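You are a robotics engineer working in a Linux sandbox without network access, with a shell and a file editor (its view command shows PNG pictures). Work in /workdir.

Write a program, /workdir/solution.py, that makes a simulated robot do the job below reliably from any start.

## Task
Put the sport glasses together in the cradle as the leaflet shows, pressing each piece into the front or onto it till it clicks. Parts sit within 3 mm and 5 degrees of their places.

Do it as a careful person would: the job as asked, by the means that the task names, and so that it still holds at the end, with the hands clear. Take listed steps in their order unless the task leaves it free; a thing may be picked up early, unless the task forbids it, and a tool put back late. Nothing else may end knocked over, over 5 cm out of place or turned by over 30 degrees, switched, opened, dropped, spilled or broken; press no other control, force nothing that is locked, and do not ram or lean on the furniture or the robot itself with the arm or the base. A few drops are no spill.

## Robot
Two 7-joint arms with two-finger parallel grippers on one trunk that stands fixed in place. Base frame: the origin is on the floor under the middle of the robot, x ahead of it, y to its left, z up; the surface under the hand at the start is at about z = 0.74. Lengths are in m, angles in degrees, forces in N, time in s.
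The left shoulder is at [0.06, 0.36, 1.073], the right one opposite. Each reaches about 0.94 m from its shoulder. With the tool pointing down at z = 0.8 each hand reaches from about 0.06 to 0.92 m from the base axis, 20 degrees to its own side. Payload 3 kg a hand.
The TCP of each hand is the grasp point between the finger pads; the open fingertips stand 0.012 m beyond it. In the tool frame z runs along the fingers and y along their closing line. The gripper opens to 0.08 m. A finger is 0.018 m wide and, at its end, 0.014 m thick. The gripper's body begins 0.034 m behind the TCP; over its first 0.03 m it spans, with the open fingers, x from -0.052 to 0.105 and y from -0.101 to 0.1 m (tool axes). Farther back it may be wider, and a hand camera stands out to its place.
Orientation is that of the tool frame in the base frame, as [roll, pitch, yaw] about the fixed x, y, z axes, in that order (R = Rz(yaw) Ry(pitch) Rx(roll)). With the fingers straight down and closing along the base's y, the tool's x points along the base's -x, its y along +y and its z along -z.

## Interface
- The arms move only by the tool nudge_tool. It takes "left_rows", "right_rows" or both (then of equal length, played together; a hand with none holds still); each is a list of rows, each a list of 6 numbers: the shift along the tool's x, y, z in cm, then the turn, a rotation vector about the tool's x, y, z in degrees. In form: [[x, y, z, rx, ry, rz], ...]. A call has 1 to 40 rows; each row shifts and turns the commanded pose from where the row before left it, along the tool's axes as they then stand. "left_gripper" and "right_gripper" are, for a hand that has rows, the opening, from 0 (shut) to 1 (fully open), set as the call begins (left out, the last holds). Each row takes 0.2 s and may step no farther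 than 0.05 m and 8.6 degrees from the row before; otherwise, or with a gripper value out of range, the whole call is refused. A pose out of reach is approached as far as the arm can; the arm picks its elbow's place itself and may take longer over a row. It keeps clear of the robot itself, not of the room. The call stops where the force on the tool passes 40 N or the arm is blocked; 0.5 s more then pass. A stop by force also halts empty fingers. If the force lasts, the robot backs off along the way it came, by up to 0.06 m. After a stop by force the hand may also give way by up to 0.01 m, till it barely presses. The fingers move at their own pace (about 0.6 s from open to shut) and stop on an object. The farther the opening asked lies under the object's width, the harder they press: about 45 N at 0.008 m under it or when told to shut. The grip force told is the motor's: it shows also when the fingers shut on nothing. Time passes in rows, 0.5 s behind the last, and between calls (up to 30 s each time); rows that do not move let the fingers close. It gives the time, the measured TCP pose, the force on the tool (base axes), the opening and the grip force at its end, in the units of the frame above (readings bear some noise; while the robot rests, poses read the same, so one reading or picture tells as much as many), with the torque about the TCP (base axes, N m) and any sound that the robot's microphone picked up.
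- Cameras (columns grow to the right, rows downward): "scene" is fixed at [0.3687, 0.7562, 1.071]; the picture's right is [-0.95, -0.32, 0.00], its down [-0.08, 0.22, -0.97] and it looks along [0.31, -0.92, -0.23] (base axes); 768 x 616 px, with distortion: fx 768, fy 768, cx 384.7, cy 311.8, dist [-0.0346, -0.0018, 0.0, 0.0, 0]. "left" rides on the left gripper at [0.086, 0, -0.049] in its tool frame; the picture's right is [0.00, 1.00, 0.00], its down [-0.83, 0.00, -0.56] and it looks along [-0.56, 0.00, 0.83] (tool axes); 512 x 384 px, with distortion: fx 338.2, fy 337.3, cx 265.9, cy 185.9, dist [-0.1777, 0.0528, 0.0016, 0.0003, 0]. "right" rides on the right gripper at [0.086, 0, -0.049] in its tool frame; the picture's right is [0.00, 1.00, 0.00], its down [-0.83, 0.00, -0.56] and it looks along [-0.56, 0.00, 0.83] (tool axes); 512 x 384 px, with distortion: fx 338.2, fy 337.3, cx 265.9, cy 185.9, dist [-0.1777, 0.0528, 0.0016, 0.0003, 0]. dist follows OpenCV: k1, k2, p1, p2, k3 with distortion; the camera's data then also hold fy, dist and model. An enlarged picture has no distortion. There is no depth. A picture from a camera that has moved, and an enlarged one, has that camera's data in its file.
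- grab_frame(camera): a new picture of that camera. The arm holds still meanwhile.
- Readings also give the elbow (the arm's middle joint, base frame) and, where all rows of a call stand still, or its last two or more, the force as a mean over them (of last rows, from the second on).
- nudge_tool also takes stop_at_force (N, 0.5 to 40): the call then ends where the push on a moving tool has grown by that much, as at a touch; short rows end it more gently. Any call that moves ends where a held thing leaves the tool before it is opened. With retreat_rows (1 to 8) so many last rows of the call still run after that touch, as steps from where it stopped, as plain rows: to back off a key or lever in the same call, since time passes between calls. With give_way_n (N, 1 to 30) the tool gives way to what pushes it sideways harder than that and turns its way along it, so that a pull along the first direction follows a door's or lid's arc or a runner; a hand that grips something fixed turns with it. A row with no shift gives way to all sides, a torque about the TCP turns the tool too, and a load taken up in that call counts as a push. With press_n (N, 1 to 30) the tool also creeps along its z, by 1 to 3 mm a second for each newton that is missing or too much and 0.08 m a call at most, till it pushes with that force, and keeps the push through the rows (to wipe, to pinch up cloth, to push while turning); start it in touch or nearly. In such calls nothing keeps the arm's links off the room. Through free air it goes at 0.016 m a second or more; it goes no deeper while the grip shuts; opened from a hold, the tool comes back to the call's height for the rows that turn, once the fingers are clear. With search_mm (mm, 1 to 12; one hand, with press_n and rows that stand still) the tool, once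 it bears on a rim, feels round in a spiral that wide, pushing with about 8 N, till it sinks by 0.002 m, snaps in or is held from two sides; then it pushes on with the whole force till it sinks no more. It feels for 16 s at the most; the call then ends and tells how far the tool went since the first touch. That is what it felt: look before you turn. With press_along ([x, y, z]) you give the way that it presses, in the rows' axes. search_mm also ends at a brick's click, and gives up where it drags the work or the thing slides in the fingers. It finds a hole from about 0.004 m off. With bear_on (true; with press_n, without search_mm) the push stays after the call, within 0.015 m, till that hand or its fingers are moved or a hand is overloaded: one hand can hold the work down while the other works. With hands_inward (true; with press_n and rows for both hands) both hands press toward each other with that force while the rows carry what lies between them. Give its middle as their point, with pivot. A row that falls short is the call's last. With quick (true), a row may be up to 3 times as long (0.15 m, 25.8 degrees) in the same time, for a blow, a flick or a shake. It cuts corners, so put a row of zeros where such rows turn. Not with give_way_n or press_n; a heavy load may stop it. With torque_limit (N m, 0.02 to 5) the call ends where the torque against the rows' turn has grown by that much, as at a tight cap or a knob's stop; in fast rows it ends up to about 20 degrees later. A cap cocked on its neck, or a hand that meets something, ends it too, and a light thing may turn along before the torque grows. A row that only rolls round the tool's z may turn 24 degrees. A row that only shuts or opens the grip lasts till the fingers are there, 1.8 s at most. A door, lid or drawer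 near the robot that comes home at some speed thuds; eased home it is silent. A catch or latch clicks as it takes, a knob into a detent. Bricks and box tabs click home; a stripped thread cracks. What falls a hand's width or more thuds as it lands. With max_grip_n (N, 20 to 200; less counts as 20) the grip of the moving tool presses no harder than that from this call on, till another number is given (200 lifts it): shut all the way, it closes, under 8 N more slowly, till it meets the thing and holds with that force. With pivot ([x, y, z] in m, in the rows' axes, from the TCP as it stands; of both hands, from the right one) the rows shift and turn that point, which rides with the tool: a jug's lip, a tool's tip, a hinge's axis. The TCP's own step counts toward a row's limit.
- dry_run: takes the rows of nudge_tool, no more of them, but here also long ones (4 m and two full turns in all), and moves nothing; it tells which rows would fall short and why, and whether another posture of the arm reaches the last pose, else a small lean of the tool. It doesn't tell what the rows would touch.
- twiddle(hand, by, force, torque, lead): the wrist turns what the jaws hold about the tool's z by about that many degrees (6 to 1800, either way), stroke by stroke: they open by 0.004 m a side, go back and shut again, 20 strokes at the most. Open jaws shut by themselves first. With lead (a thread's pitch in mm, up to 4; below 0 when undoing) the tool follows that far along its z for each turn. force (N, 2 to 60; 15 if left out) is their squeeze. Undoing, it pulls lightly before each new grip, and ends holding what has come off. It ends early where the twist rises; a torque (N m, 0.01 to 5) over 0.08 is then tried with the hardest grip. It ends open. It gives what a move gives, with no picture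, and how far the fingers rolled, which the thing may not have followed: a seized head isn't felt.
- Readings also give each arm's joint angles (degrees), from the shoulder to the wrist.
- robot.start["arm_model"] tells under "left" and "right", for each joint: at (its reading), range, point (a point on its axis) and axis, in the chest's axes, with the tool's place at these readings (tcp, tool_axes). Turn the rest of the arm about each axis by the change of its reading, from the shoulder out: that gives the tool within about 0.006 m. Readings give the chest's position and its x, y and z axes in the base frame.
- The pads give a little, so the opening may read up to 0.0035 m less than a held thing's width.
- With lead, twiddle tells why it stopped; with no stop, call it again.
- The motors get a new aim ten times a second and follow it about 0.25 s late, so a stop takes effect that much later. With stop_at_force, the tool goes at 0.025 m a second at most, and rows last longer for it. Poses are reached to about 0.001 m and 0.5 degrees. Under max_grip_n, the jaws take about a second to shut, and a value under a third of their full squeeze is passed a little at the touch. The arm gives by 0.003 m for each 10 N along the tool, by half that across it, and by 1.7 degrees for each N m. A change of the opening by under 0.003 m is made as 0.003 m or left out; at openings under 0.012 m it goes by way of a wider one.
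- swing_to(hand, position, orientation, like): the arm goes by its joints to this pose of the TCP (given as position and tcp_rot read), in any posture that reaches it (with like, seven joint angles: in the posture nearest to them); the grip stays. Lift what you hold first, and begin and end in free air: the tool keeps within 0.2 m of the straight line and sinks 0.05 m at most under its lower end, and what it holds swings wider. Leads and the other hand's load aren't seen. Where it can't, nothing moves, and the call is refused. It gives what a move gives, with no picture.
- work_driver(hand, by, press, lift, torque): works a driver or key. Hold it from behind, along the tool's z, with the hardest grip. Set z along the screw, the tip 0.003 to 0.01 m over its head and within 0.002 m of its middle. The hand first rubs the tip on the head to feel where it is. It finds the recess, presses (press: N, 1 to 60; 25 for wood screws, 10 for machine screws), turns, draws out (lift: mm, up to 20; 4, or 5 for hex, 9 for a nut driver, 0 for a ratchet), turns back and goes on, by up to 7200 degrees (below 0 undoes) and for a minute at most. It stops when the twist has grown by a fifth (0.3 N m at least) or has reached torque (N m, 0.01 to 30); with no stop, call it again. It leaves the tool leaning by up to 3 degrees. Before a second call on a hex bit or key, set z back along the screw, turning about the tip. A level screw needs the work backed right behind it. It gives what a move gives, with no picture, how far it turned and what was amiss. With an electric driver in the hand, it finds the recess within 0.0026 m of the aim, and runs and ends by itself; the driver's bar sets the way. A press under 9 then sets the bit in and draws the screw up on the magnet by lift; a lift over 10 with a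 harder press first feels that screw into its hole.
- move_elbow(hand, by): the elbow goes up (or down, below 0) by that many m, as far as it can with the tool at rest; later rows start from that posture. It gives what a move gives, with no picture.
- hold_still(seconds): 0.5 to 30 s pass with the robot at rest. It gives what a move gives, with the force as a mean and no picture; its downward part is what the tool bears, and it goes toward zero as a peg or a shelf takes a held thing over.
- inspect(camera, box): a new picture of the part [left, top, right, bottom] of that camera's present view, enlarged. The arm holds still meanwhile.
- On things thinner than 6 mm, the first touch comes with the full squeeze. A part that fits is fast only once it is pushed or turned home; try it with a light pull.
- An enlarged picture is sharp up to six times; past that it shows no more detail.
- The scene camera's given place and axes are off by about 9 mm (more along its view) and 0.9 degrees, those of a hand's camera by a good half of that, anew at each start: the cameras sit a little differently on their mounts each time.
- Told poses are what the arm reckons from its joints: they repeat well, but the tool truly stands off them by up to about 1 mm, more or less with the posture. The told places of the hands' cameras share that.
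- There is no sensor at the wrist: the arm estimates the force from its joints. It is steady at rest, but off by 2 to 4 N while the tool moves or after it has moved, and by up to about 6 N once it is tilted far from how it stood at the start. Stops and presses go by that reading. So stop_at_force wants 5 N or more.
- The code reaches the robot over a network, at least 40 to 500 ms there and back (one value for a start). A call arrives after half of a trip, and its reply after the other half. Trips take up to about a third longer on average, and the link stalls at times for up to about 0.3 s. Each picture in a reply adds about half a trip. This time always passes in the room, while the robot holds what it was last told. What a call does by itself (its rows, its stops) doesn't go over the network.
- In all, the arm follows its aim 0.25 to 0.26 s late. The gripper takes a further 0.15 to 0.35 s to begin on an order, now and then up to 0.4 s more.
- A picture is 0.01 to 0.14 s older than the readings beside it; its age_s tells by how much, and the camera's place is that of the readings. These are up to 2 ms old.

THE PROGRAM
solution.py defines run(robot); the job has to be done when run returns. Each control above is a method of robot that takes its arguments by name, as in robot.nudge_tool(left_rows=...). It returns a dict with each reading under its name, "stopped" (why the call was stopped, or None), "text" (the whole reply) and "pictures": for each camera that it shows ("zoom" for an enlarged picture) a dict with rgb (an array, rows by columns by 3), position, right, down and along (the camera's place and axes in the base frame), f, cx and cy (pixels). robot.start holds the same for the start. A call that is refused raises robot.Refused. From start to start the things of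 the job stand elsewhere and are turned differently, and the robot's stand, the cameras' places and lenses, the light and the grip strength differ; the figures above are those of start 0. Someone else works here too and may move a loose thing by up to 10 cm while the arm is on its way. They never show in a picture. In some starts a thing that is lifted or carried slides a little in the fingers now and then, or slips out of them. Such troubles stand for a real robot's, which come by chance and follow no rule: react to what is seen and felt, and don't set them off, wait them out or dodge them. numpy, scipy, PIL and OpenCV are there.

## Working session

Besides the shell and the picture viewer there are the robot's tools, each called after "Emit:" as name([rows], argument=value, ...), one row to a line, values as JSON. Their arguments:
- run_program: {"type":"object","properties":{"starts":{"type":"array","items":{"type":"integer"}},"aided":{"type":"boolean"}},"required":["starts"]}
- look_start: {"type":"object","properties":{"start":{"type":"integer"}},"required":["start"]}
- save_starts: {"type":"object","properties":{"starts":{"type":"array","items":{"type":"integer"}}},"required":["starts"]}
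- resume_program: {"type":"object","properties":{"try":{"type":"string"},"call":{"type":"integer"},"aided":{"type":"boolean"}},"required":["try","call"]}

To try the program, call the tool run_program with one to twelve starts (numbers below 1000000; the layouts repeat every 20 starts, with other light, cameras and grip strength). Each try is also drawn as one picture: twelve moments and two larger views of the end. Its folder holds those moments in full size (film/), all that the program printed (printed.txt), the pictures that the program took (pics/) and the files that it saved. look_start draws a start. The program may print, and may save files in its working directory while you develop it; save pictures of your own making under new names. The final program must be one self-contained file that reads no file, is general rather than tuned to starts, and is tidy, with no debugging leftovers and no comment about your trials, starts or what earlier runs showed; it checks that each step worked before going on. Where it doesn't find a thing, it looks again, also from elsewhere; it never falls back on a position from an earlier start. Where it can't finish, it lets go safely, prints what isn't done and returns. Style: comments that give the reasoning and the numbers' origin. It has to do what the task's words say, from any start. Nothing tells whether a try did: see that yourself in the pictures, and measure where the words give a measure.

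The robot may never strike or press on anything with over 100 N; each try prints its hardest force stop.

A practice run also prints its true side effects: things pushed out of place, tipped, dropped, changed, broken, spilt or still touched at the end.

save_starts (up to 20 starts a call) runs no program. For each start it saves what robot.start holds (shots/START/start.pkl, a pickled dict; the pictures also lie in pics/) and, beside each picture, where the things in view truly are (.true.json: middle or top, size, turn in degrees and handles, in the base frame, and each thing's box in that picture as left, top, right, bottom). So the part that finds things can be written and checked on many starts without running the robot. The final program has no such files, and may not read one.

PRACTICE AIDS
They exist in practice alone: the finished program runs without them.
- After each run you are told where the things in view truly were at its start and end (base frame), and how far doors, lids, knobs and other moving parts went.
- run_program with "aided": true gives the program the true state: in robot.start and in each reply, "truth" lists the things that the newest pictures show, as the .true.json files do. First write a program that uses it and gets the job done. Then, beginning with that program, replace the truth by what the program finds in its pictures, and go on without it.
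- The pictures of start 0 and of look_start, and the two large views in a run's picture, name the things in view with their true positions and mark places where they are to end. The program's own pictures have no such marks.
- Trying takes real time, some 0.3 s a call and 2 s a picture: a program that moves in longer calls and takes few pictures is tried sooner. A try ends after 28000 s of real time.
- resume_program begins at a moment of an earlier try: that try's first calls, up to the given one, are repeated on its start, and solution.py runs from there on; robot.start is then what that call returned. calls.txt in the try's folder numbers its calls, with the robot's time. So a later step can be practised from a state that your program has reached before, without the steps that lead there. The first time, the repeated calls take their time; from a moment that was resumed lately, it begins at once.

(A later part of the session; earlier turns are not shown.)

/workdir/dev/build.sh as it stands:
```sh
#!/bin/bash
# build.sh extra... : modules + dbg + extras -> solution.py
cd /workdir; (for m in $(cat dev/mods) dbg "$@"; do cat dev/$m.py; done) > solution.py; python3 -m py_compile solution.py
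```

```bash
cd /workdir/dev; cat dbg.py t_off.py smoke.py ins.py lg.sh show.py
```

```text
# ======================= development only
import pickle, sys, time, base64, zlib
_LOG=open('log.txt','w'); _N=[0]; _CALL=[0]; _T0=time.time(); _TRUTH=[None]
np.set_printoptions(precision=2,suppress=True,linewidth=200)
def log(*a):
    print(*a,file=_LOG,flush=True)
def six(T): return np.r_[T[:3,3],rotvec(T)].round(2)
def tool6(T): return np.r_[T[:3,3],angles_of(T)].round(2)
class Spy:
    def __init__(s,r): s._r=r; s.start=r.start; s.Refused=r.Refused; _TRUTH[0]=r.start.get('truth')
    def __getattr__(s,n):
        f=getattr(s._r,n)
        def g(**k):
            _CALL[0]+=1
            r=f(**k)
            if n=='dry_run' and any('fall short' in a for a in r): log('   dry #%d'%_CALL[0],str({a:b for a,b in r.items() if a not in('text','truth','pictures')})[:400])
            if 'search_mm' in k: log('   SEARCH',r['text'][-700:].replace('\n',' | ') if not r.get('truth') else str({a:b for a,b in r.items() if not a.startswith(('left_','right_','chest','text','truth','pict'))}))
            if r.get('truth'): _TRUTH[0]=r['truth']
            return r
        return g
_pic=Arm.picture
def _picture(self,*a,**k):
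    v=_pic(self,*a,**k); n='p%04d'%_CALL[0]; v.name=n
    cv2.imwrite(n+'.png',v.rgb[:,:,::-1].clip(0,255).astype(np.uint8))
    pickle.dump(dict(tool=v.tool,mount=self.mount,kit=self.kit,f=v.focus,c=v.centre,dist=v.dist,hidden=np.packbits(v.hidden),side=self.side,white=self.white,width=self.width(),truth=_TRUTH[0]),open(n+'.pkl','wb'))
    log('   pic',n,self.side,sys._getframe(1).f_code.co_name)
    return v
Arm.picture=_picture
_play=Arm.play
def _play2(self,poses,opening=None,**k):
    r=_play(self,poses,opening,**k)
    extra={a:str(b)[:110] for a,b in r.items() if not a.startswith(('left','right','chest','stopped in')) and a not in('text','pictures','truth','time_s') and b is not None}
    log('   #%d t=%.0f'%(_CALL[0],r['time_s']),self.side[0],sys._getframe(1).f_code.co_name,len(poses),'to',tool6(poses[-1]),'err',(self.pose()[:3,3]-poses[-1][:3,3]).round(1),'F',self.force().round(1),'w %.1f'%self.width(),r[self.side+'_finger_force'],k or '',str(extra)[:260] if extra else '')
    print(_CALL[0],self.sign,*r[self.side+'_joint angles'],*np.round(self.wrist(self.pose())[1:]),round(self.twist(self.pose())),*tool6(self.pose()).round(),file=_JL,flush=True)
    return r
_JL=open('joints.txt','w')
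Arm.play=_play2
_reaches=Arm.reaches
def _reaches2(self,*g,**k):
    r=_reaches(self,*g,**k)
    if not r: log('   NOREACH',self.side[0],[list(tool6(T).round().astype(int)[:5].tolist()) for T in g[1::3]],'twist',[round(self.twist(T)) for T in g[1::3]])
    return r
Arm.reaches=_reaches2
_fit=fit
def fit(views,outlines,T,*a,**k):
    r=_fit(views,outlines,T,*a,**k)
    f=sys._getframe(1)
    while f.f_code.co_name[0]=='<': f=f.f_back
    if f.f_code.co_name not in('measure','hole_down'): log('   fit',f.f_code.co_name,[getattr(v,'name','') for v in views],six(T),'by',np.r_[r[0][:3,3]-T[:3,3],rotvec(r[0]@inv(T))].round(2),'share %.2f'%r[1])
    _FITS.append(([getattr(v,'name','') for v in views],f.f_code.co_name,getattr(f.f_locals.get('piece'),'no',None),r[0],r[1]))
    return r
_FITS=[]; _JOB=[None]
def tru(piece):
    J=_JOB[0]; c=apply(J.arm.pose()@J.hold if J.held is piece else piece.pose(),piece.middle) if piece.lies is not None else np.zeros(3)
    C=[(apply(inv(J.arm.kit),np.array(t['centre'])*1000),t) for t in _TRUTH[0] or [] if piece.name in t['name']]
    if not C: return ''
    p,t=min(C,key=lambda x:np.linalg.norm(x[0]-c))
    return 'TRUE-est %s tilt %s yaw %.0f'%((p-c).round(1),t['tilt'],t['yaw']-heading(J.arm.kit[:3,0]))
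def _wrap(cls,name):
    f=getattr(cls,name)
    def g(self,*a,**k):
        piece=a[0] if a and isinstance(a[0],Piece) else self.held
        log('>',name,piece.name if piece else '','#%d'%_CALL[0])
        if name=='feel_in': log('SEAT',tool6(a[1]))
        try: r=f(self,*a,**k)
        except Exception as e: log('<!',name,repr(e)[:200]); raise
        log('<',name,six(r) if isinstance(r,np.ndarray) else r,six(piece.lies) if piece and piece.lies is not None else '',tru(piece) if piece and name in('measure','check','check_hold') else '')
        pickle.dump(_FITS,open('fits.pkl','wb'))
        return r
    setattr(cls,name,g)
for _n in 'measure check check_hold pick put_down feel_in rub_in press_home insert recover survey handle sight_post'.split(): _wrap(Job,_n)
_plan=plan_step
def plan_step(J,p,*a):
    st=dict(arms=[{k:v for k,v in a.__dict__.items() if k not in('robot','readings')} for a in J.arms],arm=J.arms.index(J.arm),leaflet=J.leaflet,
        pieces=[{k:getattr(q,k) for k in('lies','sure','fast','failed')} for q in (J.cradle,*J.pieces)],no=p.no)
    pickle.dump(st,open('state%04d.pkl'%_CALL[0],'wb')); c=_CALL[0]; t=time.time()
    pl,fin=_plan(J,p,*a)
    log('PLAN #%d'%c,p.name,pl.arm.side[0],tool6(p.lies@pl.grip).round(),'->',tool6(pl.goal@pl.grip).round(),'G',pl.grip[:3,3].round(1),'w %s %.1f'%(pl.width,pl.opening),fin,'dry %d %.1fs'%(_CALL[0]-c,time.time()-t))
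    return pl,fin
_init=Job.__init__
def _init2(self,robot):
    _init(self,robot); _JOB[0]=self
    for i,p in enumerate(self.pieces): p.no=i
    self.cradle.no=-1
Job.__init__=_init2
_run=run
def run(robot):
    robot=Spy(robot)
    if robot.start['time_s']>1:
        path=open('/workdir/dev/resume.txt').read().strip(); st=pickle.load(open(path,'rb')); _CALL[0]=int(path[-8:-4])
        robot.start=dict(robot.start,pictures={a['side']:a['lens'] for a in st['arms']})
        J=Job(robot)
        for a,d in zip(J.arms,st['arms']): a.__dict__.update(d)
        for a,d in zip((J.cradle,*J.pieces),st['pieces']): a.__dict__.update(d)
        J.arm=J.arms[st['arm']]; J.leaflet=st['leaflet']
        if 'resumed' in globals(): return resumed(J,st['no'])
        for p in J.pieces[st['no']:]: J.handle(p)
        return J.go(J.arm,J.parking(J.arm))
    try: _run(robot)
    except Exception: import traceback; print(traceback.format_exc()[-500:])
    finally: print('calls',_CALL[0],'real %.0f'%(time.time()-_T0),''.join(p.name[0] if p.fast else '-' for p in _JOB[0].pieces[1:]))

_fi=Job.feel_in; _rng=np.random.default_rng(); _once=set()
def _fi2(self,piece,T):
    if piece.no>2 and piece.no%2 and piece.no not in _once:
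        _once.add(piece.no); a=_rng.uniform(0,6.28); o=2*np.array([np.cos(a),np.sin(a),0]); log('OFFSET',o); T=shift(*o)@T
    return _fi(self,piece,T)
Job.feel_in=_fi2
# runs solution.py's control flow against a kinematic mock with stubbed perception
import sys,os,pickle,numpy as np
sys.path.insert(0,'/workdir/dev'); import simplan
os.makedirs('/tmp/smoke',exist_ok=True); os.chdir('/tmp/smoke')
G={}; exec(compile(open('/workdir/solution.py').read(),'solution.py','exec'),G); globals().update({k:v for k,v in G.items() if k[0]!='_'})
S=int(sys.argv[1]); REF=simplan.make(S); K=simplan.kitpose(S); rng=np.random.default_rng(S)
class Mock:
    Refused=KeyError
    def __init__(s):
        s.start=pickle.load(open(f'/workdir/shots/{S}/start.pkl','rb')); s.r={k:v for k,v in s.start.items() if k not in('pictures','arm_model')}
    def dry_run(s,**k): return {}
    def grab_frame(s,camera): return dict(s.r,pictures={camera:s.start['pictures'][camera]})
    def inspect(s,camera,box): return dict(s.r,pictures={'zoom':s.start['pictures'][camera]})
    def nudge_tool(s,**k):
        import json; json.dumps(k)
        for a in('left','right'):
            if a+'_rows' in k:
                T=pose_of(np.array(s.r[a+'_position'])*1000,Rotation.from_euler('xyz',s.r[a+'_tcp_rot'],degrees=True).as_matrix())
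                for r in k[a+'_rows'][:-6 if 'stop_at_force' in k and len(k[a+'_rows'])>9 else None]:
                    assert np.linalg.norm(r[:3])<5 and np.linalg.norm(r[3:])<8.6,r
                    T=T@small(np.r_[np.array(r[:3])*10,r[3:]])
                s.r[a+'_position']=T[:3,3]/1000; s.r[a+'_tcp_rot']=Rotation.from_matrix(T[:3,:3]).as_euler('xyz',degrees=True)
                if a+'_gripper' in k:
                    f=sys._getframe()
                    while f and f.f_code.co_name!='pick': f=f.f_back
                    s.r[a+'_width']=k[a+'_gripper']*.08 or ((f.f_locals['plan'].width or 10)/1000 if f else 0)
        return dict(s.r,stopped=None,heard='snap' if k.get('stop_at_force',0)>11 and rng.random()<.9 else None)
G['_fit' if '_fit' in G else 'fit']=lambda v,o,T,*a,**k:(T,1.0 if rng.random()<.97 else 0,k.get('mount'))
G['locate_kit']=lambda arm:inv(arm.kit)@K; G['calibrate']=lambda arm:None
def find(J,p):
    if p.lies is None: p.lies=REF.pieces[J.pieces.index(p)].lies
    J.sightings(p); J.look(p,p.lies[:3,3]); p.sure=True
    if abs(p.lies[1,3]+140)<25 and abs(p.lies[0,3])<220: p.lies=resting(p,apply(p.lies,p.middle)[:2],levelled(p.lies))
Job.find=find
G['run'](Mock())
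import sys,re,numpy as np
np.set_printoptions(precision=1,suppress=True,linewidth=200,floatmode='fixed')
for run in sys.argv[1:]:
    print('==',run); cur=None
    for l in open('/workdir/runs/%s/log.txt'%run):
        if l.startswith('OFFSET'): off=l.strip()
        if l.startswith('> insert'): off=''
        if l.startswith('> feel_in') and 'lens' not in l and 'front' not in l: cur=[l[10:].strip()]; P=[]
        if l.startswith('SEAT'): goal=np.array(l[6:-2].split(),float)[:3]
        m=re.match(r'\s+#(\d+) t=\S+ (\w) (\w+) \d+ to \[(.*?)\] err \[(.*?)\] F \[(.*?)\]',l)
        if m and cur:
            to,err,F=(np.array(m.group(k).split(),float) for k in(4,5,6))
            if m.group(3) in('touch','rub_in'):
                if not P: cur.append('%s y%.0f t%.0f'%(m.group(2),to[3],to[4]))
                P.append(to[:3]+err-goal); cur.append(m.group(3)[0]+str(P[-1]).replace('  ',' ')+('*' if 'snap' in l else ''))
        if cur and (l.startswith('< insert') or l.startswith('<! insert') or l.startswith('> press_home')): print(*cur,off); cur=None
#!/bin/bash
# lg.sh rundir from to : compact log between call numbers
awk -v a=$2 -v b=$3 '{ if (match($0,/#[0-9]+/)) n=substr($0,RSTART+1,RLENGTH-1)+0; if (n>=a && n<=b) print }' /workdir/runs/$1/log.txt | sed -E "s/ +/ /g; s/\[ /[/g; s/ \]/]/g; s/'stopped': .stopped in row [0-9]+ \([a-z]+ hand\): the force on the tool changed by as much[^']*'?/STOP/; s/\{'stop_at_force': ([0-9.]+)\}/f\1/; s/ t=[0-9]+//; s/(fit [a-z_]+) \[.(p[0-9]+).\] \[[^]]*\]/\1 \2/; s/\. / /g; s/-0 /0 /g" | cut -c1-${4:-170}
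# show.py scale cols run:n ... : pictures with the best fitted model (run like 18_2)
from off import *
cr,P=the_kit(); P=P+[cr]; ims=[]
for a in sys.argv[3:]:
    if ':' in a: r,a=a.split(':'); r='/workdir/runs/%03d_start%s'%(int(r.split('_')[0]),r.split('_')[1]); F=pickle.load(open(r+'/fits.pkl','rb'))
    v=load(r,int(a)); C=[f for f in F if v.name==f[0][-1] and f[2] is not None]
    if C: f=max(C,key=lambda f:f[4]); ims.append(draw(v,P[f[2]].outlines,f[3],sc=float(sys.argv[1])))
    else: ims.append(draw(v,sc=float(sys.argv[1])))
mont(ims,int(sys.argv[2]))
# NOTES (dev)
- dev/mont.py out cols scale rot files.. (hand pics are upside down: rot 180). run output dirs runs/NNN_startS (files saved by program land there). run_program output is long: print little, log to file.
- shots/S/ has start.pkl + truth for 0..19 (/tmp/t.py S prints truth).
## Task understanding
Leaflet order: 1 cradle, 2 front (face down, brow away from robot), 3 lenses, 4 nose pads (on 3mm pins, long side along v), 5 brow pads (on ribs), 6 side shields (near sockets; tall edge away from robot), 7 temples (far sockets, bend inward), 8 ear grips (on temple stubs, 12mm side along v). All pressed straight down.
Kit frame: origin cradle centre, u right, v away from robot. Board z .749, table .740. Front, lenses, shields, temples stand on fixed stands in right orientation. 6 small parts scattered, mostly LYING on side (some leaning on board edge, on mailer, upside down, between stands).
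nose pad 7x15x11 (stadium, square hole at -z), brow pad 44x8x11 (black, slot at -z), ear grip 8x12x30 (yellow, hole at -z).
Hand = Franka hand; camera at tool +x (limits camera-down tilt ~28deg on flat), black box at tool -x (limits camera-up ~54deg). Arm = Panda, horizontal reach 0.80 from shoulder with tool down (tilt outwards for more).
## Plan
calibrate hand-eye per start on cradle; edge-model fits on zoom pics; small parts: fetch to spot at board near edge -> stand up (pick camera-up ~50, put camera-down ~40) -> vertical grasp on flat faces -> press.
dev/t.py S prints truth. Scatter repeats every 20 starts. Kit layout (mm, u,v): front centre(-172.5,99.5) z.761-.774; lenses (-227.5,-16.4)[goes to u<0 seat],(-142.7,-16.3) z.763-.765; shields bbox centre (142,13.7),(228,13.7) z.751-.792; temples bbox (147.5,93)[goes to u<0],(222.2,93) z.751-.881; board u+-265, v -195..145; cradle 190x90.
```

```bash
cd /workdir/dev; ./build.sh; time OMP_NUM_THREADS=1 timeout 500 python3 smoke.py 2
```

```text
calls 690 real 31 llnnbbssttee
real	0m31.883s
user	0m30.635s
sys	0m1.164s
```

Emit:
run_program(starts=[2,9,13,1,0], aided=true)

```text
start 2: the program ran to its end; ended at 1622 s after 1202 calls; force stops 0; side effects: none; picture: runs/019_start2/film.png
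truly, at the start (base frame, m): frame front middle [0.791, 0.183, 0.767], turned -97.0 degrees; left mirror lens middle [0.673, 0.168, 0.764], turned -97.0 degrees; nose pad middle [0.549, -0.048, 0.753], turned -24.0 degrees; brow pad middle [0.482, -0.112, 0.753], turned 178.0 degrees; side shield middle [0.659, -0.204, 0.772], turned -97.0 degrees; left sport temple middle [0.738, -0.207, 0.816], turned -97.0 degrees; ear grip middle [0.781, -0.156, 0.753], turned 75.0 degrees; right mirror lens middle [0.683, 0.252, 0.764], turned -97.0 degrees; nose pad middle [0.699, 0.205, 0.753], turned 21.0 degrees; brow pad middle [0.481, 0.0, 0.753], turned -81.0 degrees; side shield middle [0.669, -0.118, 0.772], turned -97.0 degrees; right sport temple middle [0.747, -0.133, 0.816], turned -97.0 degrees; ear grip middle [0.571, -0.136, 0.753], turned -128.0 degrees; brown mailer left wall top middle [0.571, -0.321, 0.741], turned to 0.0 degrees (shut 90.0, open 0.0); brown mailer left outer wall middle [0.567, -0.356, 0.741], turned to -0.0 degrees (shut 90.0, open 0.0); brown mailer left inner wall middle [0.575, -0.287, 0.741], turned to 0.0 degrees (shut 90.0, open 0.0)
truly, at the end (base frame, m): frame front middle [0.677, 0.023, 0.769], turned -97.0 degrees; left mirror lens middle [0.669, -0.014, 0.766], turned -98.0 degrees; nose pad middle [0.671, 0.013, 0.774], turned 84.0 degrees; brow pad middle [0.705, 0.054, 0.774], turned -98.0 degrees; side shield middle [0.661, -0.046, 0.789], turned -97.0 degrees; left sport temple middle [0.683, -0.046, 0.833], turned -97.0 degrees; ear grip middle [0.679, -0.042, 0.889], turned -97.0 degrees; right mirror lens middle [0.679, 0.06, 0.766], turned -97.0 degrees; nose pad middle [0.674, 0.034, 0.774], turned 85.0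 degrees; brow pad middle [0.696, -0.014, 0.774], turned -98.0 degrees; side shield middle [0.679, 0.094, 0.789], turned -99.0 degrees; right sport temple middle [0.7, 0.088, 0.833], turned -97.0 degrees; ear grip middle [0.696, 0.085, 0.889], turned 84.0 degrees
truly, parts that move: brown mailer left wall top turns from 90 (shut) to 0 (open) degrees: 0 at the start, 0 to 0 on the way, 0 at the end; brown mailer left outer wall turns from 90 (shut) to 0 (open) degrees: -0 at the start, -0 to -0 on the way, -0 at the end; brown mailer left inner wall turns from 90 (shut) to 0 (open) degrees: 0 at the start, 0 to 0 on the way, 0 at the end; brown mailer left lid wing turns from 90 (shut) to 0 (open) degrees: 0 at the start, 0 to 0 on the way, 0 at the end; brown mailer left back ear turns from 90 (shut) to 0 (open) degrees: 0 at the start, 0 to 0 on the way, 0 at the end
Trying again: the lens did not go in
Trying again: the lens did not go in
Trying again: the lens did not go in
Trying again: the lens did not go in
Trying again: the lens did not go in
calls 1202 real 1771 llnnbbssttee

start 9: the program ran to its end; ended at 1567 s after 957 calls; force stops 0; side effects: none; picture: runs/019_start9/film.png
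truly, at the start (base frame, m): frame front middle [0.69, 0.118, 0.767], turned -94.0 degrees; left mirror lens middle [0.572, 0.098, 0.764], turned -94.0 degrees; nose pad middle [0.427, 0.058, 0.753], turned -5.0 degrees; brow pad middle [0.572, -0.242, 0.753], turned -172.0 degrees; side shield middle [0.572, -0.274, 0.772], turned -94.0 degrees; left sport temple middle [0.652, -0.275, 0.816], turned -94.0 degrees; ear grip middle [0.468, 0.053, 0.753], turned -75.0 degrees; right mirror lens middle [0.578, 0.182, 0.764], turned -94.0 degrees; nose pad middle [0.646, -0.019, 0.753], turned 13.0 degrees; brow pad middle [0.456, -0.241, 0.753], turned 28.0 degrees; side shield middle [0.579, -0.188, 0.772], turned -94.0 degrees; right sport temple middle [0.658, -0.2, 0.816], turned -94.0 degrees; ear grip middle [0.592, -0.352, 0.746], turned 54.0 degrees; brown mailer left inner wall middle [0.531, -0.373, 0.741], turned to 0.0 degrees (shut 90.0, open 0.0); glazing cradle middle [0.577, -0.046, 0.759], turned -94.0 degrees; glasses job board middle [0.552, -0.044, 0.754], turned -94.0 degrees
truly, at the end (base frame, m): frame front middle [0.581, -0.047, 0.769], turned -95.0 degrees; left mirror lens middle [0.574, -0.084, 0.766], turned -95.0 degrees; nose pad middle [0.577, -0.036, 0.774], turned -96.0 degrees; brow pad middle [0.601, -0.083, 0.774], turned -94.0 degrees; side shield middle [0.567, -0.117, 0.789], turned -95.0 degrees; left sport temple middle [0.589, -0.116, 0.833], turned -95.0 degrees; ear grip middle [0.585, -0.112, 0.889], turned -96.0 degrees; right mirror lens middle [0.581, -0.01, 0.766], turned -95.0 degrees; nose pad middle [0.575, -0.058, 0.774], turned 86.0 degrees; brow pad middle [0.607, -0.016, 0.774], turned -94.0 degrees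; side shield middle [0.58, 0.024, 0.789], turned -95.0 degrees; right sport temple middle [0.602, 0.019, 0.833], turned -96.0 degrees; ear grip middle [0.597, 0.015, 0.889], turned 84.0 degrees
truly, parts that move: brown mailer left inner wall turns from 90 (shut) to 0 (open) degrees: 0 at the start, 0 to 0 on the way, 0 at the end; brown mailer left wall top turns from 90 (shut) to 0 (open) degrees: 0 at the start, 0 to 0 on the way, 0 at the end; brown mailer left front ear turns from 90 (shut) to 0 (open) degrees: -0 at the start, -0 to -0 on the way, -0 at the end; brown mailer left outer wall turns from 90 (shut) to 0 (open) degrees: -0 at the start, -0 to -0 on the way, 0 at the end; brown mailer left back ear turns from 90 (shut) to 0 (open) degrees: 0 at the start, 0 to 0 on the way, 0 at the end
calls 957 real 1546 llnnbbssttee

start 13: the program ran to its end; ended at 2483 s after 1815 calls; force stops 1, the hardest at 40 N; side effects: none; picture: runs/019_start13/film.png
truly, at the start (base frame, m): frame front middle [0.757, 0.081, 0.767], turned -93.0 degrees; left mirror lens middle [0.64, 0.058, 0.764], turned -93.0 degrees; nose pad middle [0.579, 0.047, 0.753], turned 34.0 degrees; brow pad middle [0.812, -0.22, 0.744], turned -77.0 degrees; side shield middle [0.652, -0.314, 0.772], turned -93.0 degrees; left sport temple middle [0.731, -0.312, 0.816], turned -93.0 degrees; ear grip middle [0.572, -0.01, 0.753], turned 150.0 degrees; right mirror lens middle [0.644, 0.142, 0.764], turned -93.0 degrees; nose pad middle [0.459, 0.144, 0.749], turned 177.0 degrees; brow pad middle [0.422, -0.334, 0.744], turned -85.0 degrees; side shield middle [0.656, -0.228, 0.772], turned -93.0 degrees; right sport temple middle [0.735, -0.238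, 0.816], turned -93.0 degrees; ear grip middle [0.757, -0.079, 0.753], turned 19.0 degrees; nose rest middle [0.697, 0.286, 0.776], turned -93.0 degrees; nose rest middle [0.757, 0.283, 0.776], turned -93.0 degrees; brown mailer left inner wall middle [0.574, -0.403, 0.741], turned to 0.0 degrees (shut 90.0, open 0.0)
truly, at the end (base frame, m): frame front middle [0.653, -0.086, 0.769], turned -94.0 degrees; left mirror lens middle [0.647, -0.123, 0.766], turned -94.0 degrees; nose pad middle [0.647, -0.097, 0.774], turned -64.0 degrees; brow pad middle [0.673, -0.122, 0.774], turned 86.0 degrees; side shield middle [0.64, -0.156, 0.789], turned -94.0 degrees; left sport temple middle [0.783, -0.272, 0.748], turned -57.0 degrees; ear grip middle [0.499, 0.002, 0.753], turned -5.0 degrees; right mirror lens middle [0.653, -0.049, 0.766], turned -95.0 degrees; nose pad middle [0.649, -0.075, 0.774], turned 86.0 degrees; brow pad middle [0.678, -0.054, 0.774], turned 87.0 degrees; side shield middle [0.651, -0.015, 0.789], turned -94.0 degrees; right sport temple middle [0.672, -0.02, 0.833], turned -95.0 degrees; ear grip middle [0.491, -0.118, 0.753], turned -5.0 degrees
truly, parts that move: brown mailer left inner wall turns from 90 (shut) to 0 (open) degrees: 0 at the start, 0 to 0 on the way, 0 at the end; brown mailer left front ear turns from 90 (shut) to 0 (open) degrees: -0 at the start, -0 to -0 on the way, -0 at the end; brown mailer left wall top turns from 90 (shut) to 0 (open) degrees: 0 at the start, 0 to 0 on the way, 0 at the end; brown mailer left back ear turns from 90 (shut) to 0 (open) degrees: 0 at the start, 0 to 0 on the way, 0 at the end; brown mailer left lid wing turns from 90 (shut) to 0 (open) degrees: 0 at the start, 0 to 0 on the way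, 0 at the end
Trying again: the temple did not go in
Trying again: the temple did not go in
Trying again: the temple did not go in
Trying again: the temple did not go in
Trying again: the temple did not go in
Trying again: the temple did not go in
Trying again: the temple did not go in
Trying again: the temple did not go in
Trying again: the temple did not go in
Trying again: the temple did not go in
Trying again: the temple did not go in
Trying again: the temple did not go in
Trying again: the temple did not go in
Trying again: the temple did not go in
Trying again: the temple did not go in
Giving up: the temple could not be fitted. Not fitted: temple, ear grip, ear grip.
calls 1815 real 3143 llnnbbsst---

start 1: the program ran to its end; ended at 1310 s after 794 calls; force stops 0; side effects: none; picture: runs/019_start1/film.png
truly, at the start (base frame, m): frame front middle [0.812, 0.248, 0.767], turned -92.0 degrees; left mirror lens middle [0.695, 0.222, 0.764], turned -92.0 degrees; nose pad middle [0.522, 0.306, 0.753], turned -151.0 degrees; brow pad middle [0.627, -0.001, 0.753], turned -39.0 degrees; side shield middle [0.713, -0.15, 0.772], turned -92.0 degrees; left sport temple middle [0.793, -0.146, 0.816], turned -92.0 degrees; ear grip middle [0.533, -0.126, 0.753], turned 82.0 degrees; right mirror lens middle [0.697, 0.306, 0.764], turned -92.0 degrees; nose pad middle [0.5, 0.082, 0.745], turned 161.0 degrees; brow pad middle [0.613, 0.133, 0.753], turned 94.0 degrees; side shield middle [0.716, -0.064, 0.772], turned -92.0 degrees; right sport temple middle [0.795, -0.072, 0.816], turned -92.0 degrees; ear grip middle [0.487, -0.076, 0.744], turned -102.0 degrees; brown mailer left front ear middle [0.546, -0.316, 0.741], turned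 to -0.0 degrees (shut 90.0, open 0.0); nose rest middle [0.748, 0.451, 0.776], turned -92.0 degrees; brown mailer left inner wall middle [0.637, -0.24, 0.741], turned to 0.0 degrees (shut 90.0, open 0.0)
truly, at the end (base frame, m): frame front middle [0.702, 0.095, 0.773], turned -95.0 degrees; left mirror lens middle [0.696, 0.058, 0.77], turned -95.0 degrees; nose pad middle [0.698, 0.106, 0.777], turned 86.0 degrees; brow pad middle [0.723, 0.059, 0.776], turned -94.0 degrees; side shield middle [0.713, -0.138, 0.763], turned -4.0 degrees; left sport temple middle [0.731, -0.069, 0.761], turned -42.0 degrees; ear grip middle [0.514, -0.098, 0.761], turned -4.0 degrees; right mirror lens middle [0.702, 0.132, 0.77], turned -95.0 degrees; nose pad middle [0.697, 0.084, 0.777], turned 86.0 degrees; brow pad middle [0.728, 0.127, 0.776], turned -93.0 degrees; side shield middle [0.701, 0.166, 0.792], turned -94.0 degrees; right sport temple middle [0.78, -0.059, 0.817], turned -94.0 degrees; ear grip middle [0.487, -0.075, 0.744], turned 4.0 degrees
truly, parts that move: brown mailer left front ear turns from 90 (shut) to 0 (open) degrees: -0 at the start, -0 to -0 on the way, -0 at the end; brown mailer left inner wall turns from 90 (shut) to 0 (open) degrees: 0 at the start, 0 to 0 on the way, 0 at the end; brown mailer left lid wing turns from 90 (shut) to 0 (open) degrees: 0 at the start, 0 to 0 on the way, 0 at the end; brown mailer left back ear turns from 90 (shut) to 0 (open) degrees: 0 at the start, 0 to 0 on the way, 0 at the end; brown mailer left wall top turns from 90 (shut) to 0 (open) degrees: 0 at the start, 0 to 0 on the way, 0 at the end
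Trying again: the front is not where it was
Trying again: the front is not where it was
Trying again: the front is not where it was
Trying again: the front is not where it was
Trying again: the front is not where it was
Trying again: the front is not where it was
Trying again: the front is not where it was
Trying again: the front is not where it was
Trying again: the front is not where it was
Trying again: the front is not where it was
Trying again: the front is not where it was
Trying again: the front is not where it was
Trying again: the front is not where it was
Trying again: the front is not where it was
Trying again: the front is not where it was
Giving up: the side shield could not be fitted. Not fitted: side shield, temple, temple, ear grip, ear grip.
calls 794 real 1317 llnnbbs-----

start 0: the program ran to its end; ended at 565 s after 251 calls; force stops 0; side effects: none; picture: runs/019_start0/film.png
truly, at the start (base frame, m): frame front middle [0.803, 0.202, 0.767], turned -95.0 degrees; left mirror lens middle [0.685, 0.182, 0.764], turned -95.0 degrees; nose pad middle [0.807, 0.079, 0.753], turned 4.0 degrees; brow pad middle [0.59, -0.014, 0.753], turned 122.0 degrees; side shield middle [0.684, -0.189, 0.772], turned -95.0 degrees; left sport temple middle [0.764, -0.19, 0.816], turned -95.0 degrees; ear grip middle [0.651, -0.123, 0.753], turned -94.0 degrees; right mirror lens middle [0.692, 0.267, 0.764], turned -95.0 degrees; nose pad middle [0.846, 0.034, 0.744], turned -35.0 degrees; brow pad middle [0.607, 0.231, 0.753], turned -109.0 degrees; side shield middle [0.691, -0.104, 0.772], turned -95.0 degrees; right sport temple middle [0.77, -0.116, 0.816], turned -95.0 degrees; ear grip middle [0.529, -0.219, 0.751], turned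 -95.0 degrees; brown mailer left inner wall middle [0.603, -0.276, 0.741], turned to 0.0 degrees (shut 90.0, open 0.0); brown mailer left wall top middle [0.6, -0.31, 0.741], turned to 0.0 degrees (shut 90.0, open 0.0); brown mailer left outer wall middle [0.597, -0.345, 0.741], turned to -0.0 degrees (shut 90.0, open 0.0)
truly, at the end (base frame, m): frame front middle [0.693, 0.039, 0.769], turned -94.0 degrees; left mirror lens middle [0.687, 0.002, 0.766], turned -94.0 degrees; nose pad middle [0.807, 0.079, 0.753], turned -4.0 degrees; brow pad middle [0.59, -0.014, 0.753], turned 122.0 degrees; side shield middle [0.684, -0.189, 0.772], turned -95.0 degrees; left sport temple middle [0.764, -0.19, 0.816], turned -95.0 degrees; ear grip middle [0.651, -0.123, 0.753], turned -97.0 degrees; right mirror lens middle [0.693, 0.076, 0.766], turned -94.0 degrees; nose pad middle [0.846, 0.034, 0.744], turned -35.0 degrees; brow pad middle [0.607, 0.231, 0.753], turned -109.0 degrees; side shield middle [0.691, -0.104, 0.772], turned -95.0 degrees; right sport temple middle [0.77, -0.117, 0.816], turned -95.0 degrees; ear grip middle [0.53, -0.219, 0.751], turned -95.0 degrees
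truly, parts that move: brown mailer left inner wall turns from 90 (shut) to 0 (open) degrees: 0 at the start, 0 to 0 on the way, 0 at the end; brown mailer left wall top turns from 90 (shut) to 0 (open) degrees: 0 at the start, 0 to 0 on the way, 0 at the end; brown mailer left outer wall turns from 90 (shut) to 0 (open) degrees: -0 at the start, -0 to -0 on the way, -0 at the end; brown mailer left front ear turns from 90 (shut) to 0 (open) degrees: -0 at the start, -0 to -0 on the way, -0 at the end
Trying again: no grip on the nose pad is free
Trying again: no grip on the nose pad is free
Trying again: no grip on the nose pad is free
Trying again: no grip on the nose pad is free
Trying again: no grip on the nose pad is free
Trying again: no grip on the nose pad is free
Trying again: no grip on the nose pad is free
Trying again: no grip on the nose pad is free
Trying again: no grip on the nose pad is free
Trying again: no grip on the nose pad is free
Trying again: no grip on the nose pad is free
Trying again: no grip on the nose pad is free
Trying again: no grip on the nose pad is free
Trying again: no grip on the nose pad is free
Trying again: no grip on the nose pad is free
Trying again: no grip on the nose pad is free
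Giving up: the nose pad could not be fitted. Not fitted: nose pad, nose pad, brow pad, brow pad, side shield, side shield, temple, temple, ear grip, ear grip.
calls 251 real 583 ll----------
```

```bash
cd /workdir; python3 dev/ins.py 019_start2 019_start9 019_start13 019_start1 | cut -c1-330 | head -60; grep -n "PLAN\|^<!" runs/019_start2/log.txt | cut -c1-170 | head -20
```

```text
== 019_start2
nose pad #472 r y90 t14 t[-0.8 0.5 6.3] r[-1.2 0.6 6.1] r[-2.2 0.9 5.9] r[-1.7 0.4 6.1] r[-1.6 0.1 5.4] r[-1.8 -0.1 2.3] t[-1.5 0.2 1.2] 
nose pad #590 l y-90 t19 t[0.4 0.0 5.5] r[ 0.3 -0.2 1.0] t[ 0.9 0.9 -0.6]* 
brow pad #787 r y88 t0 t[-0.0 -0.0 5.5] r[-0.1 -0.0 1.3]* 
brow pad #859 l y-92 t5 t[0.5 0.3 1.4] t[0.6 0.4 0.0]* 
side shield #891 l y-3 t-10 t[-0.5 -0.3 2.4] t[-0.5 0.9 1.1]* 
side shield #925 r y-1 t10 t[-0.4 0.5 0.7]* 
temple #958 r y-1 t-13 t[-1.3 0.2 2.5] t[-1.7 0.7 1.2]* 
temple #992 r y-1 t5 t[-1.3 0.6 2.0] t[-1.7 2.6 0.5]* 
ear grip #1070 l y-91 t-50 t[0.4 0.8 0.5] t[ 0.5 1.2 -1.0]* 
ear grip #1148 r y90 t-44 t[ 0.1 0.4 23.3] t[ 1.0 0.2 22.8] t[ 0.8 1.7 24.1] t[-0.3 1.3 24.3] t[-0.8 1.1 24.2] t[-1.0 1.1 24.0] t[-0.2 -0.4 23.8] t[ 1.0 -0.1 15.9] t[-0.5 0.4 -0.0]* 
== 019_start9
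nose pad #307 l y-89 t25 t[ 0.5 -0.3 2.5] t[ 0.6 -0.2 0.9]* 
nose pad #408 l y-89 t19 t[ 0.9 -0.2 5.5] r[ 1.0 -0.1 1.4] t[0.8 0.0 0.7] 
brow pad #491 l y-89 t-0 t[0.0 0.4 5.8] r[0.6 0.7 5.5] r[0.1 0.3 2.0] t[0.6 0.6 0.9]* 
brow pad #601 l y-90 t0 t[0.6 0.4 6.0] r[ 0.5 -0.5 2.0] t[ 0.5 -0.1 0.8]* 
side shield #630 l y-0 t-5 t[-0.4 -0.1 1.5]* 
side shield #661 r y-1 t5 t[ 0.0 -0.1 1.2]* 
temple #729 r y-1 t12 t[-0.2 0.4 2.2] t[-1.1 2.0 0.9]* 
temple #763 r y-1 t8 t[-0.9 0.5 1.7] t[-1.3 1.7 0.5]* 
ear grip #836 l y-91 t-40 t[-0.5 0.8 22.0] t[ 0.8 0.2 21.1] t[ 0.4 1.1 22.1] t[-1.1 1.3 21.9] t[-0.3 0.4 22.3] t[-0.5 -0.8 22.0] t[ 1.1 -1.2 -0.6] t[ 0.8 -1.2 -1.5]* 
ear grip #945 r y89 t-50 t[0.1 0.2 1.3] t[0.5 0.9 0.3]* 
== 019_start13
nose pad #343 l y-89 t-19 t[-0.2 0.2 6.1] r[-0.3 0.0 3.0] t[0.2 0.0 0.2] 
nose pad #455 l y-90 t10 t[0.7 0.3 5.6] r[1.0 0.1 2.4] t[0.7 0.2 1.5] 
brow pad #569 r y91 t10 t[-0.4 0.5 4.5] r[0.1 0.6 0.2]* 
brow pad #679 l y-90 t-0 t[0.1 0.1 5.1] r[-0.1 -0.6 0.4]* 
side shield #711 r y0 t5 t[0.0 0.5 1.5] t[-0.2 1.0 0.8]* 
side shield #741 r y-0 t5 t[-0.1 1.0 0.6]* 
temple #846 r y-1 t2 t[-0.6 -0.0 2.3] t[-0.8 0.4 0.4]* 
temple #880 r y-1 t8 t[ 0.0 -0.2 8.9] t[0.8 0.9 8.8] t[0.2 1.6 8.9] t[-1.3 1.1 9.0] t[-1.0 0.8 9.1] t[-1.8 0.5 8.8] t[-0.6 -1.5 8.8] t[-0.5 -1.4 8.9] t[ 1.1 -0.5 8.7] 
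temple #942 r y-1 t7 t[-0.8 0.2 8.8] t[1.1 1.0 8.6] t[0.1 0.8 8.8] t[-1.2 0.4 9.0] t[-1.2 0.3 8.9] t[-1.8 -0.7 8.8] t[ 0.5 -0.8 9.0] t[-0.5 0.8 8.7] t[1.1 0.6 8.8] 
temple #1004 r y-2 t7 t[-1.2 0.6 8.7] t[0.4 0.9 8.8] t[-0.3 1.6 8.6] t[-0.7 2.6 8.8] t[-2.1 0.3 8.8] t[-0.6 -0.5 8.7] t[-0.3 0.2 8.6] t[-1.3 0.1 8.6] t[1.8 1.1 8.7] 
temple #1066 r y-2 t6 t[-0.8 -0.2 8.8] t[0.4 1.8 8.2] t[-0.1 0.8 8.5] t[-1.2 1.6 8.6] t[-2.0 1.2 8.5] t[-0.3 0.1 8.8] t[ 1.1 -1.2 8.6] t[-1.2 1.6 8.6] t[1.2 0.3 8.5] 
temple #1128 r y-1 t6 t[-1.0 0.5 8.5] t[0.1 0.4 8.4] t[1.4 1.6 8.2] t[-2.5 2.7 8.5] t[-0.8 0.5 8.4] t[-2.0 -0.9 8.6] t[-0.2 -0.7 8.4] t[-0.5 0.7 8.3] t[0.2 0.9 8.5] 
temple #1190 r y-1 t6 t[0.3 1.1 8.4] t[0.4 0.4 8.5] t[0.8 0.7 8.4] t[-1.6 1.9 8.4] t[-0.4 1.1 8.2] t[-0.8 -0.0 8.3] t[ 0.7 -1.3 8.6] t[-0.9 0.9 8.3] t[1.6 0.4 8.2] 
temple #1252 r y-1 t5 t[-0.8 0.1 8.1] t[ 1.1 -0.0 8.2] t[0.3 0.8 7.9] t[-1.3 0.7 8.0] t[-2.0 -0.3 7.9] t[-0.5 -0.4 8.2] t[ 0.5 -0.5 8.1] t[0.1 0.6 7.9] t[ 1.5 -0.2 7.7] 
temple #1314 r y-1 t4 t[0.5 0.4 7.7] t[0.4 0.2 7.7] t[0.2 0.7 7.6] t[-0.7 1.7 7.6] t[-1.5 2.3 7.7] t[-2.4 0.0 7.7] t[ 0.6 -0.5 7.5] t[-0.1 0.7 7.6] t[0.1 1.6 7.6] 
temple #1376 r y-1 t2 t[-1.0 0.4 7.4] t[0.6 0.2 7.4] t[0.2 2.2 7.7] t[-0.7 1.8 7.5] t[-1.9 0.4 7.6] t[-1.2 -0.9 7.8] t[ 0.5 -1.1 7.7] t[-1.1 1.1 7.4] t[0.4 0.3 7.5] 
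temple #1438 r y-1 t3 t[-0.7 0.6 7.8] t[1.6 1.1 7.6] t[0.4 1.4 7.6] t[-1.2 1.3 7.3] t[-1.0 0.9 7.6] t[-0.9 -1.3 7.5] t[ 0.2 -0.9 7.5] t[-0.3 -0.1 7.6] t[-0.1 1.3 7.4] 
temple #1500 r y-0 t1 t[-0.0 0.7 7.2] t[ 1.1 -0.1 7.2] t[-0.3 1.6 7.0] t[-1.2 1.8 7.2] t[-2.0 0.4 7.2] t[-0.4 -0.9 7.4] t[-0.1 -0.8 7.3] t[0.4 0.5 7.4] t[0.7 0.1 7.0] 
temple #1562 r y-0 t-0 t[-0.2 1.4 7.0] t[-0.4 1.0 7.2] t[-0.0 1.4 7.1] t[-0.0 1.2 7.3] t[-0.5 0.6 7.5] t[-0.8 -0.6 7.4] t[ 0.4 -1.5 7.6] t[ 0.2 -0.4 7.2] t[-0.1 0.3 7.2] 
temple #1624 r y-0 t-1 t[-0.1 0.2 7.0] t[1.4 0.3 7.2] t[0.5 1.2 7.1] t[-1.1 1.9 7.2] t[-2.0 -0.1 7.3] t[0.1 0.4 7.4] t[-0.2 0.7 7.1] t[-0.1 -0.2 7.1] t[0.9 0.2 7.4] 
temple #1686 r y-0 t-3 t[-0.8 0.5 7.0] t[ 0.6 -0.4 7.2] t[0.2 1.0 7.2] t[-1.9 1.3 7.2] t[-1.2 0.9 7.3] t[-0.7 -0.5 7.2] t[ 0.2 -0.3 7.2] t[-0.8 0.7 7.0] t[1.3 0.7 7.2] 
temple #1748 r y0 t-4 t[-0.1 0.1 7.1] t[0.4 0.0 7.0] t[-0.5 0.8 6.9] t[-1.6 0.7 7.0] t[-1.4 0.1 7.0] t[ 0.4 -0.1 7.1] t[-0.5 -0.4 7.1] t[-0.1 -0.3 6.9] t[0.8 0.4 7.2] 
== 019_start1
nose pad #321 l y-90 t25 t[ 0.8 -0.2 5.2] r[ 0.3 -0.6 0.5]* 
nose pad #432 l y-90 t15 t[0.8 0.3 7.1] r[1.1 0.8 7.1] r[1.2 0.9 7.2] r[1.2 0.6 7.2] r[2.2 1.2 7.2] r[0.3 0.5 7.0] r[1.7 1.0 7.2] r[0.0 1.2 7.1] r[ 1.6 -0.7 2.4] t[ 1.5 -0.6 1.2]* 
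brow pad #553 l y-89 t5 t[ 0.3 -0.0 5.5] r[0.3 0.1 1.7] t[0.2 0.1 0.8]* 
brow pad #620 l y-90 t0 t[0.4 0.4 6.8] r[-0.2 0.1 2.2]* 
side shield #648 l y1 t-10 t[-0.4 1.0 3.6] t[-0.6 0.7 1.9]* 
113:PLAN #128 front l [-102.  102.   32.    0.  -10.    0.] -> [ 71.   6.  33.   0. -10.   0.] G [70.6  2.5 19.7] w 8.900000000000006 20.9 True dry 1 1.8s
179:PLAN #163 lens l [-241.  -16.   27.  -90.   15.    0.] -> [-50.  -0.  33. -90.  15.   0.] G [-13.4   0.   11.6] w 41.0 53.0 True dry 1 0.6s
232:<! insert Trouble('the lens did not go in')
264:<! insert Trouble('the lens did not go in')
287:PLAN #224 lens l [-241.  -13.   28.  -89.   15.    0.] -> [-51.   1.  33. -91.  15.   0.] G [-13.4   0.   11.6] w 41.0 53.0 True dry 1 1.0s
332:<! insert Trouble('the lens did not go in')
364:<! insert Trouble('the lens did not go in')
387:PLAN #285 lens l [-244.  -12.   28.  -88.   15.    0.] -> [-50.   1.  33. -91.  15.   0.] G [-13.4  -0.   11.6] w 41.0 53.0 True dry 1 1.1s
447:PLAN #322 lens l [-128.  -16.   26.  -90.   -5.    0.] -> [ 52.  -1.  32. -91.  -5.   0.] G [14.6  0.  10.7] w 41.0 53.0 True dry 1 1.0s
492:<! insert Trouble('the lens did not go in')
539:PLAN #372 nose pad l [-184.    8.   13.  -23.    5.    0.] -> [ -80. -155.   13.  -45.    5.   -0.] G [ 9.6  0.  -0.7] w 15.0 27.0 False dry 2 6.0s
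578:PLAN #414 nose pad l [ -75. -149.   15.  -45.   45.    0.] -> [ -90. -155.   15.  -90.  -32.    0.] G [-11.7   0.    6.7] w 15.0 27.0 False dry 1 2.6s
616:PLAN #450 nose pad r [ -83. -155.   14.   90.    0.    0.] -> [-16.  -2.  31.  89.   0.   0.] G [3.5 0.  9. ] w 15.0 27.0 True dry 1 2.0s
695:PLAN #495 nose pad r [  87. -114.   13.   16.    5.   -0.] -> [ -80. -155.   13.   45.    5.    0.] G [ 9.6  0.  -0.7] w 15.0 27.0 False dry 2 6.8s
733:PLAN #532 nose pad l [ -84. -150.   15.   46.   45.    0.] -> [ -90. -155.   15.  -90.  -32.    0.] G [11.7  0.   6.7] w 15.0 27.0 False dry 1 3.8s
779:PLAN #570 nose pad l [ -81. -156.   16.  -90.   15.    0.] -> [ 10.   0.  33. -90.  15.   0.] G [-2.2  0.  11. ] w 15.0 27.0 True dry 1 1.6s
836:PLAN #601 brow pad r [ 151. -174.   15.   95.   50.    0.] -> [ -73. -148.   15.  135.  -27.    0.] G [  0.  -11.1   7. ] w 44.0 56.0 False dry 1 2.0s
1117:PLAN #761 brow pad r [ -80. -153.   14.   45.    0.    0.] -> [-35.  27.  31.  90.   0.   0.] G [0. 0. 9.] w 8.0 20.0 True dry 1 2.0s
1128:PLAN #769 brow pad r [ -77. -151.   14.   45.    0.    0.] -> [-35.  27.  31.  90.   0.   0.] G [0. 0. 9.] w 8.0 20.0 True dry 1 1.4s
1183:PLAN #797 brow pad l [  49. -194.   15. -164.   50.    0.] -> [  -7. -148.   15. -135.  -27.    0.] G [  0.  -11.1   7. ] w 44.0 56.0 False dry 1 2.1s
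```

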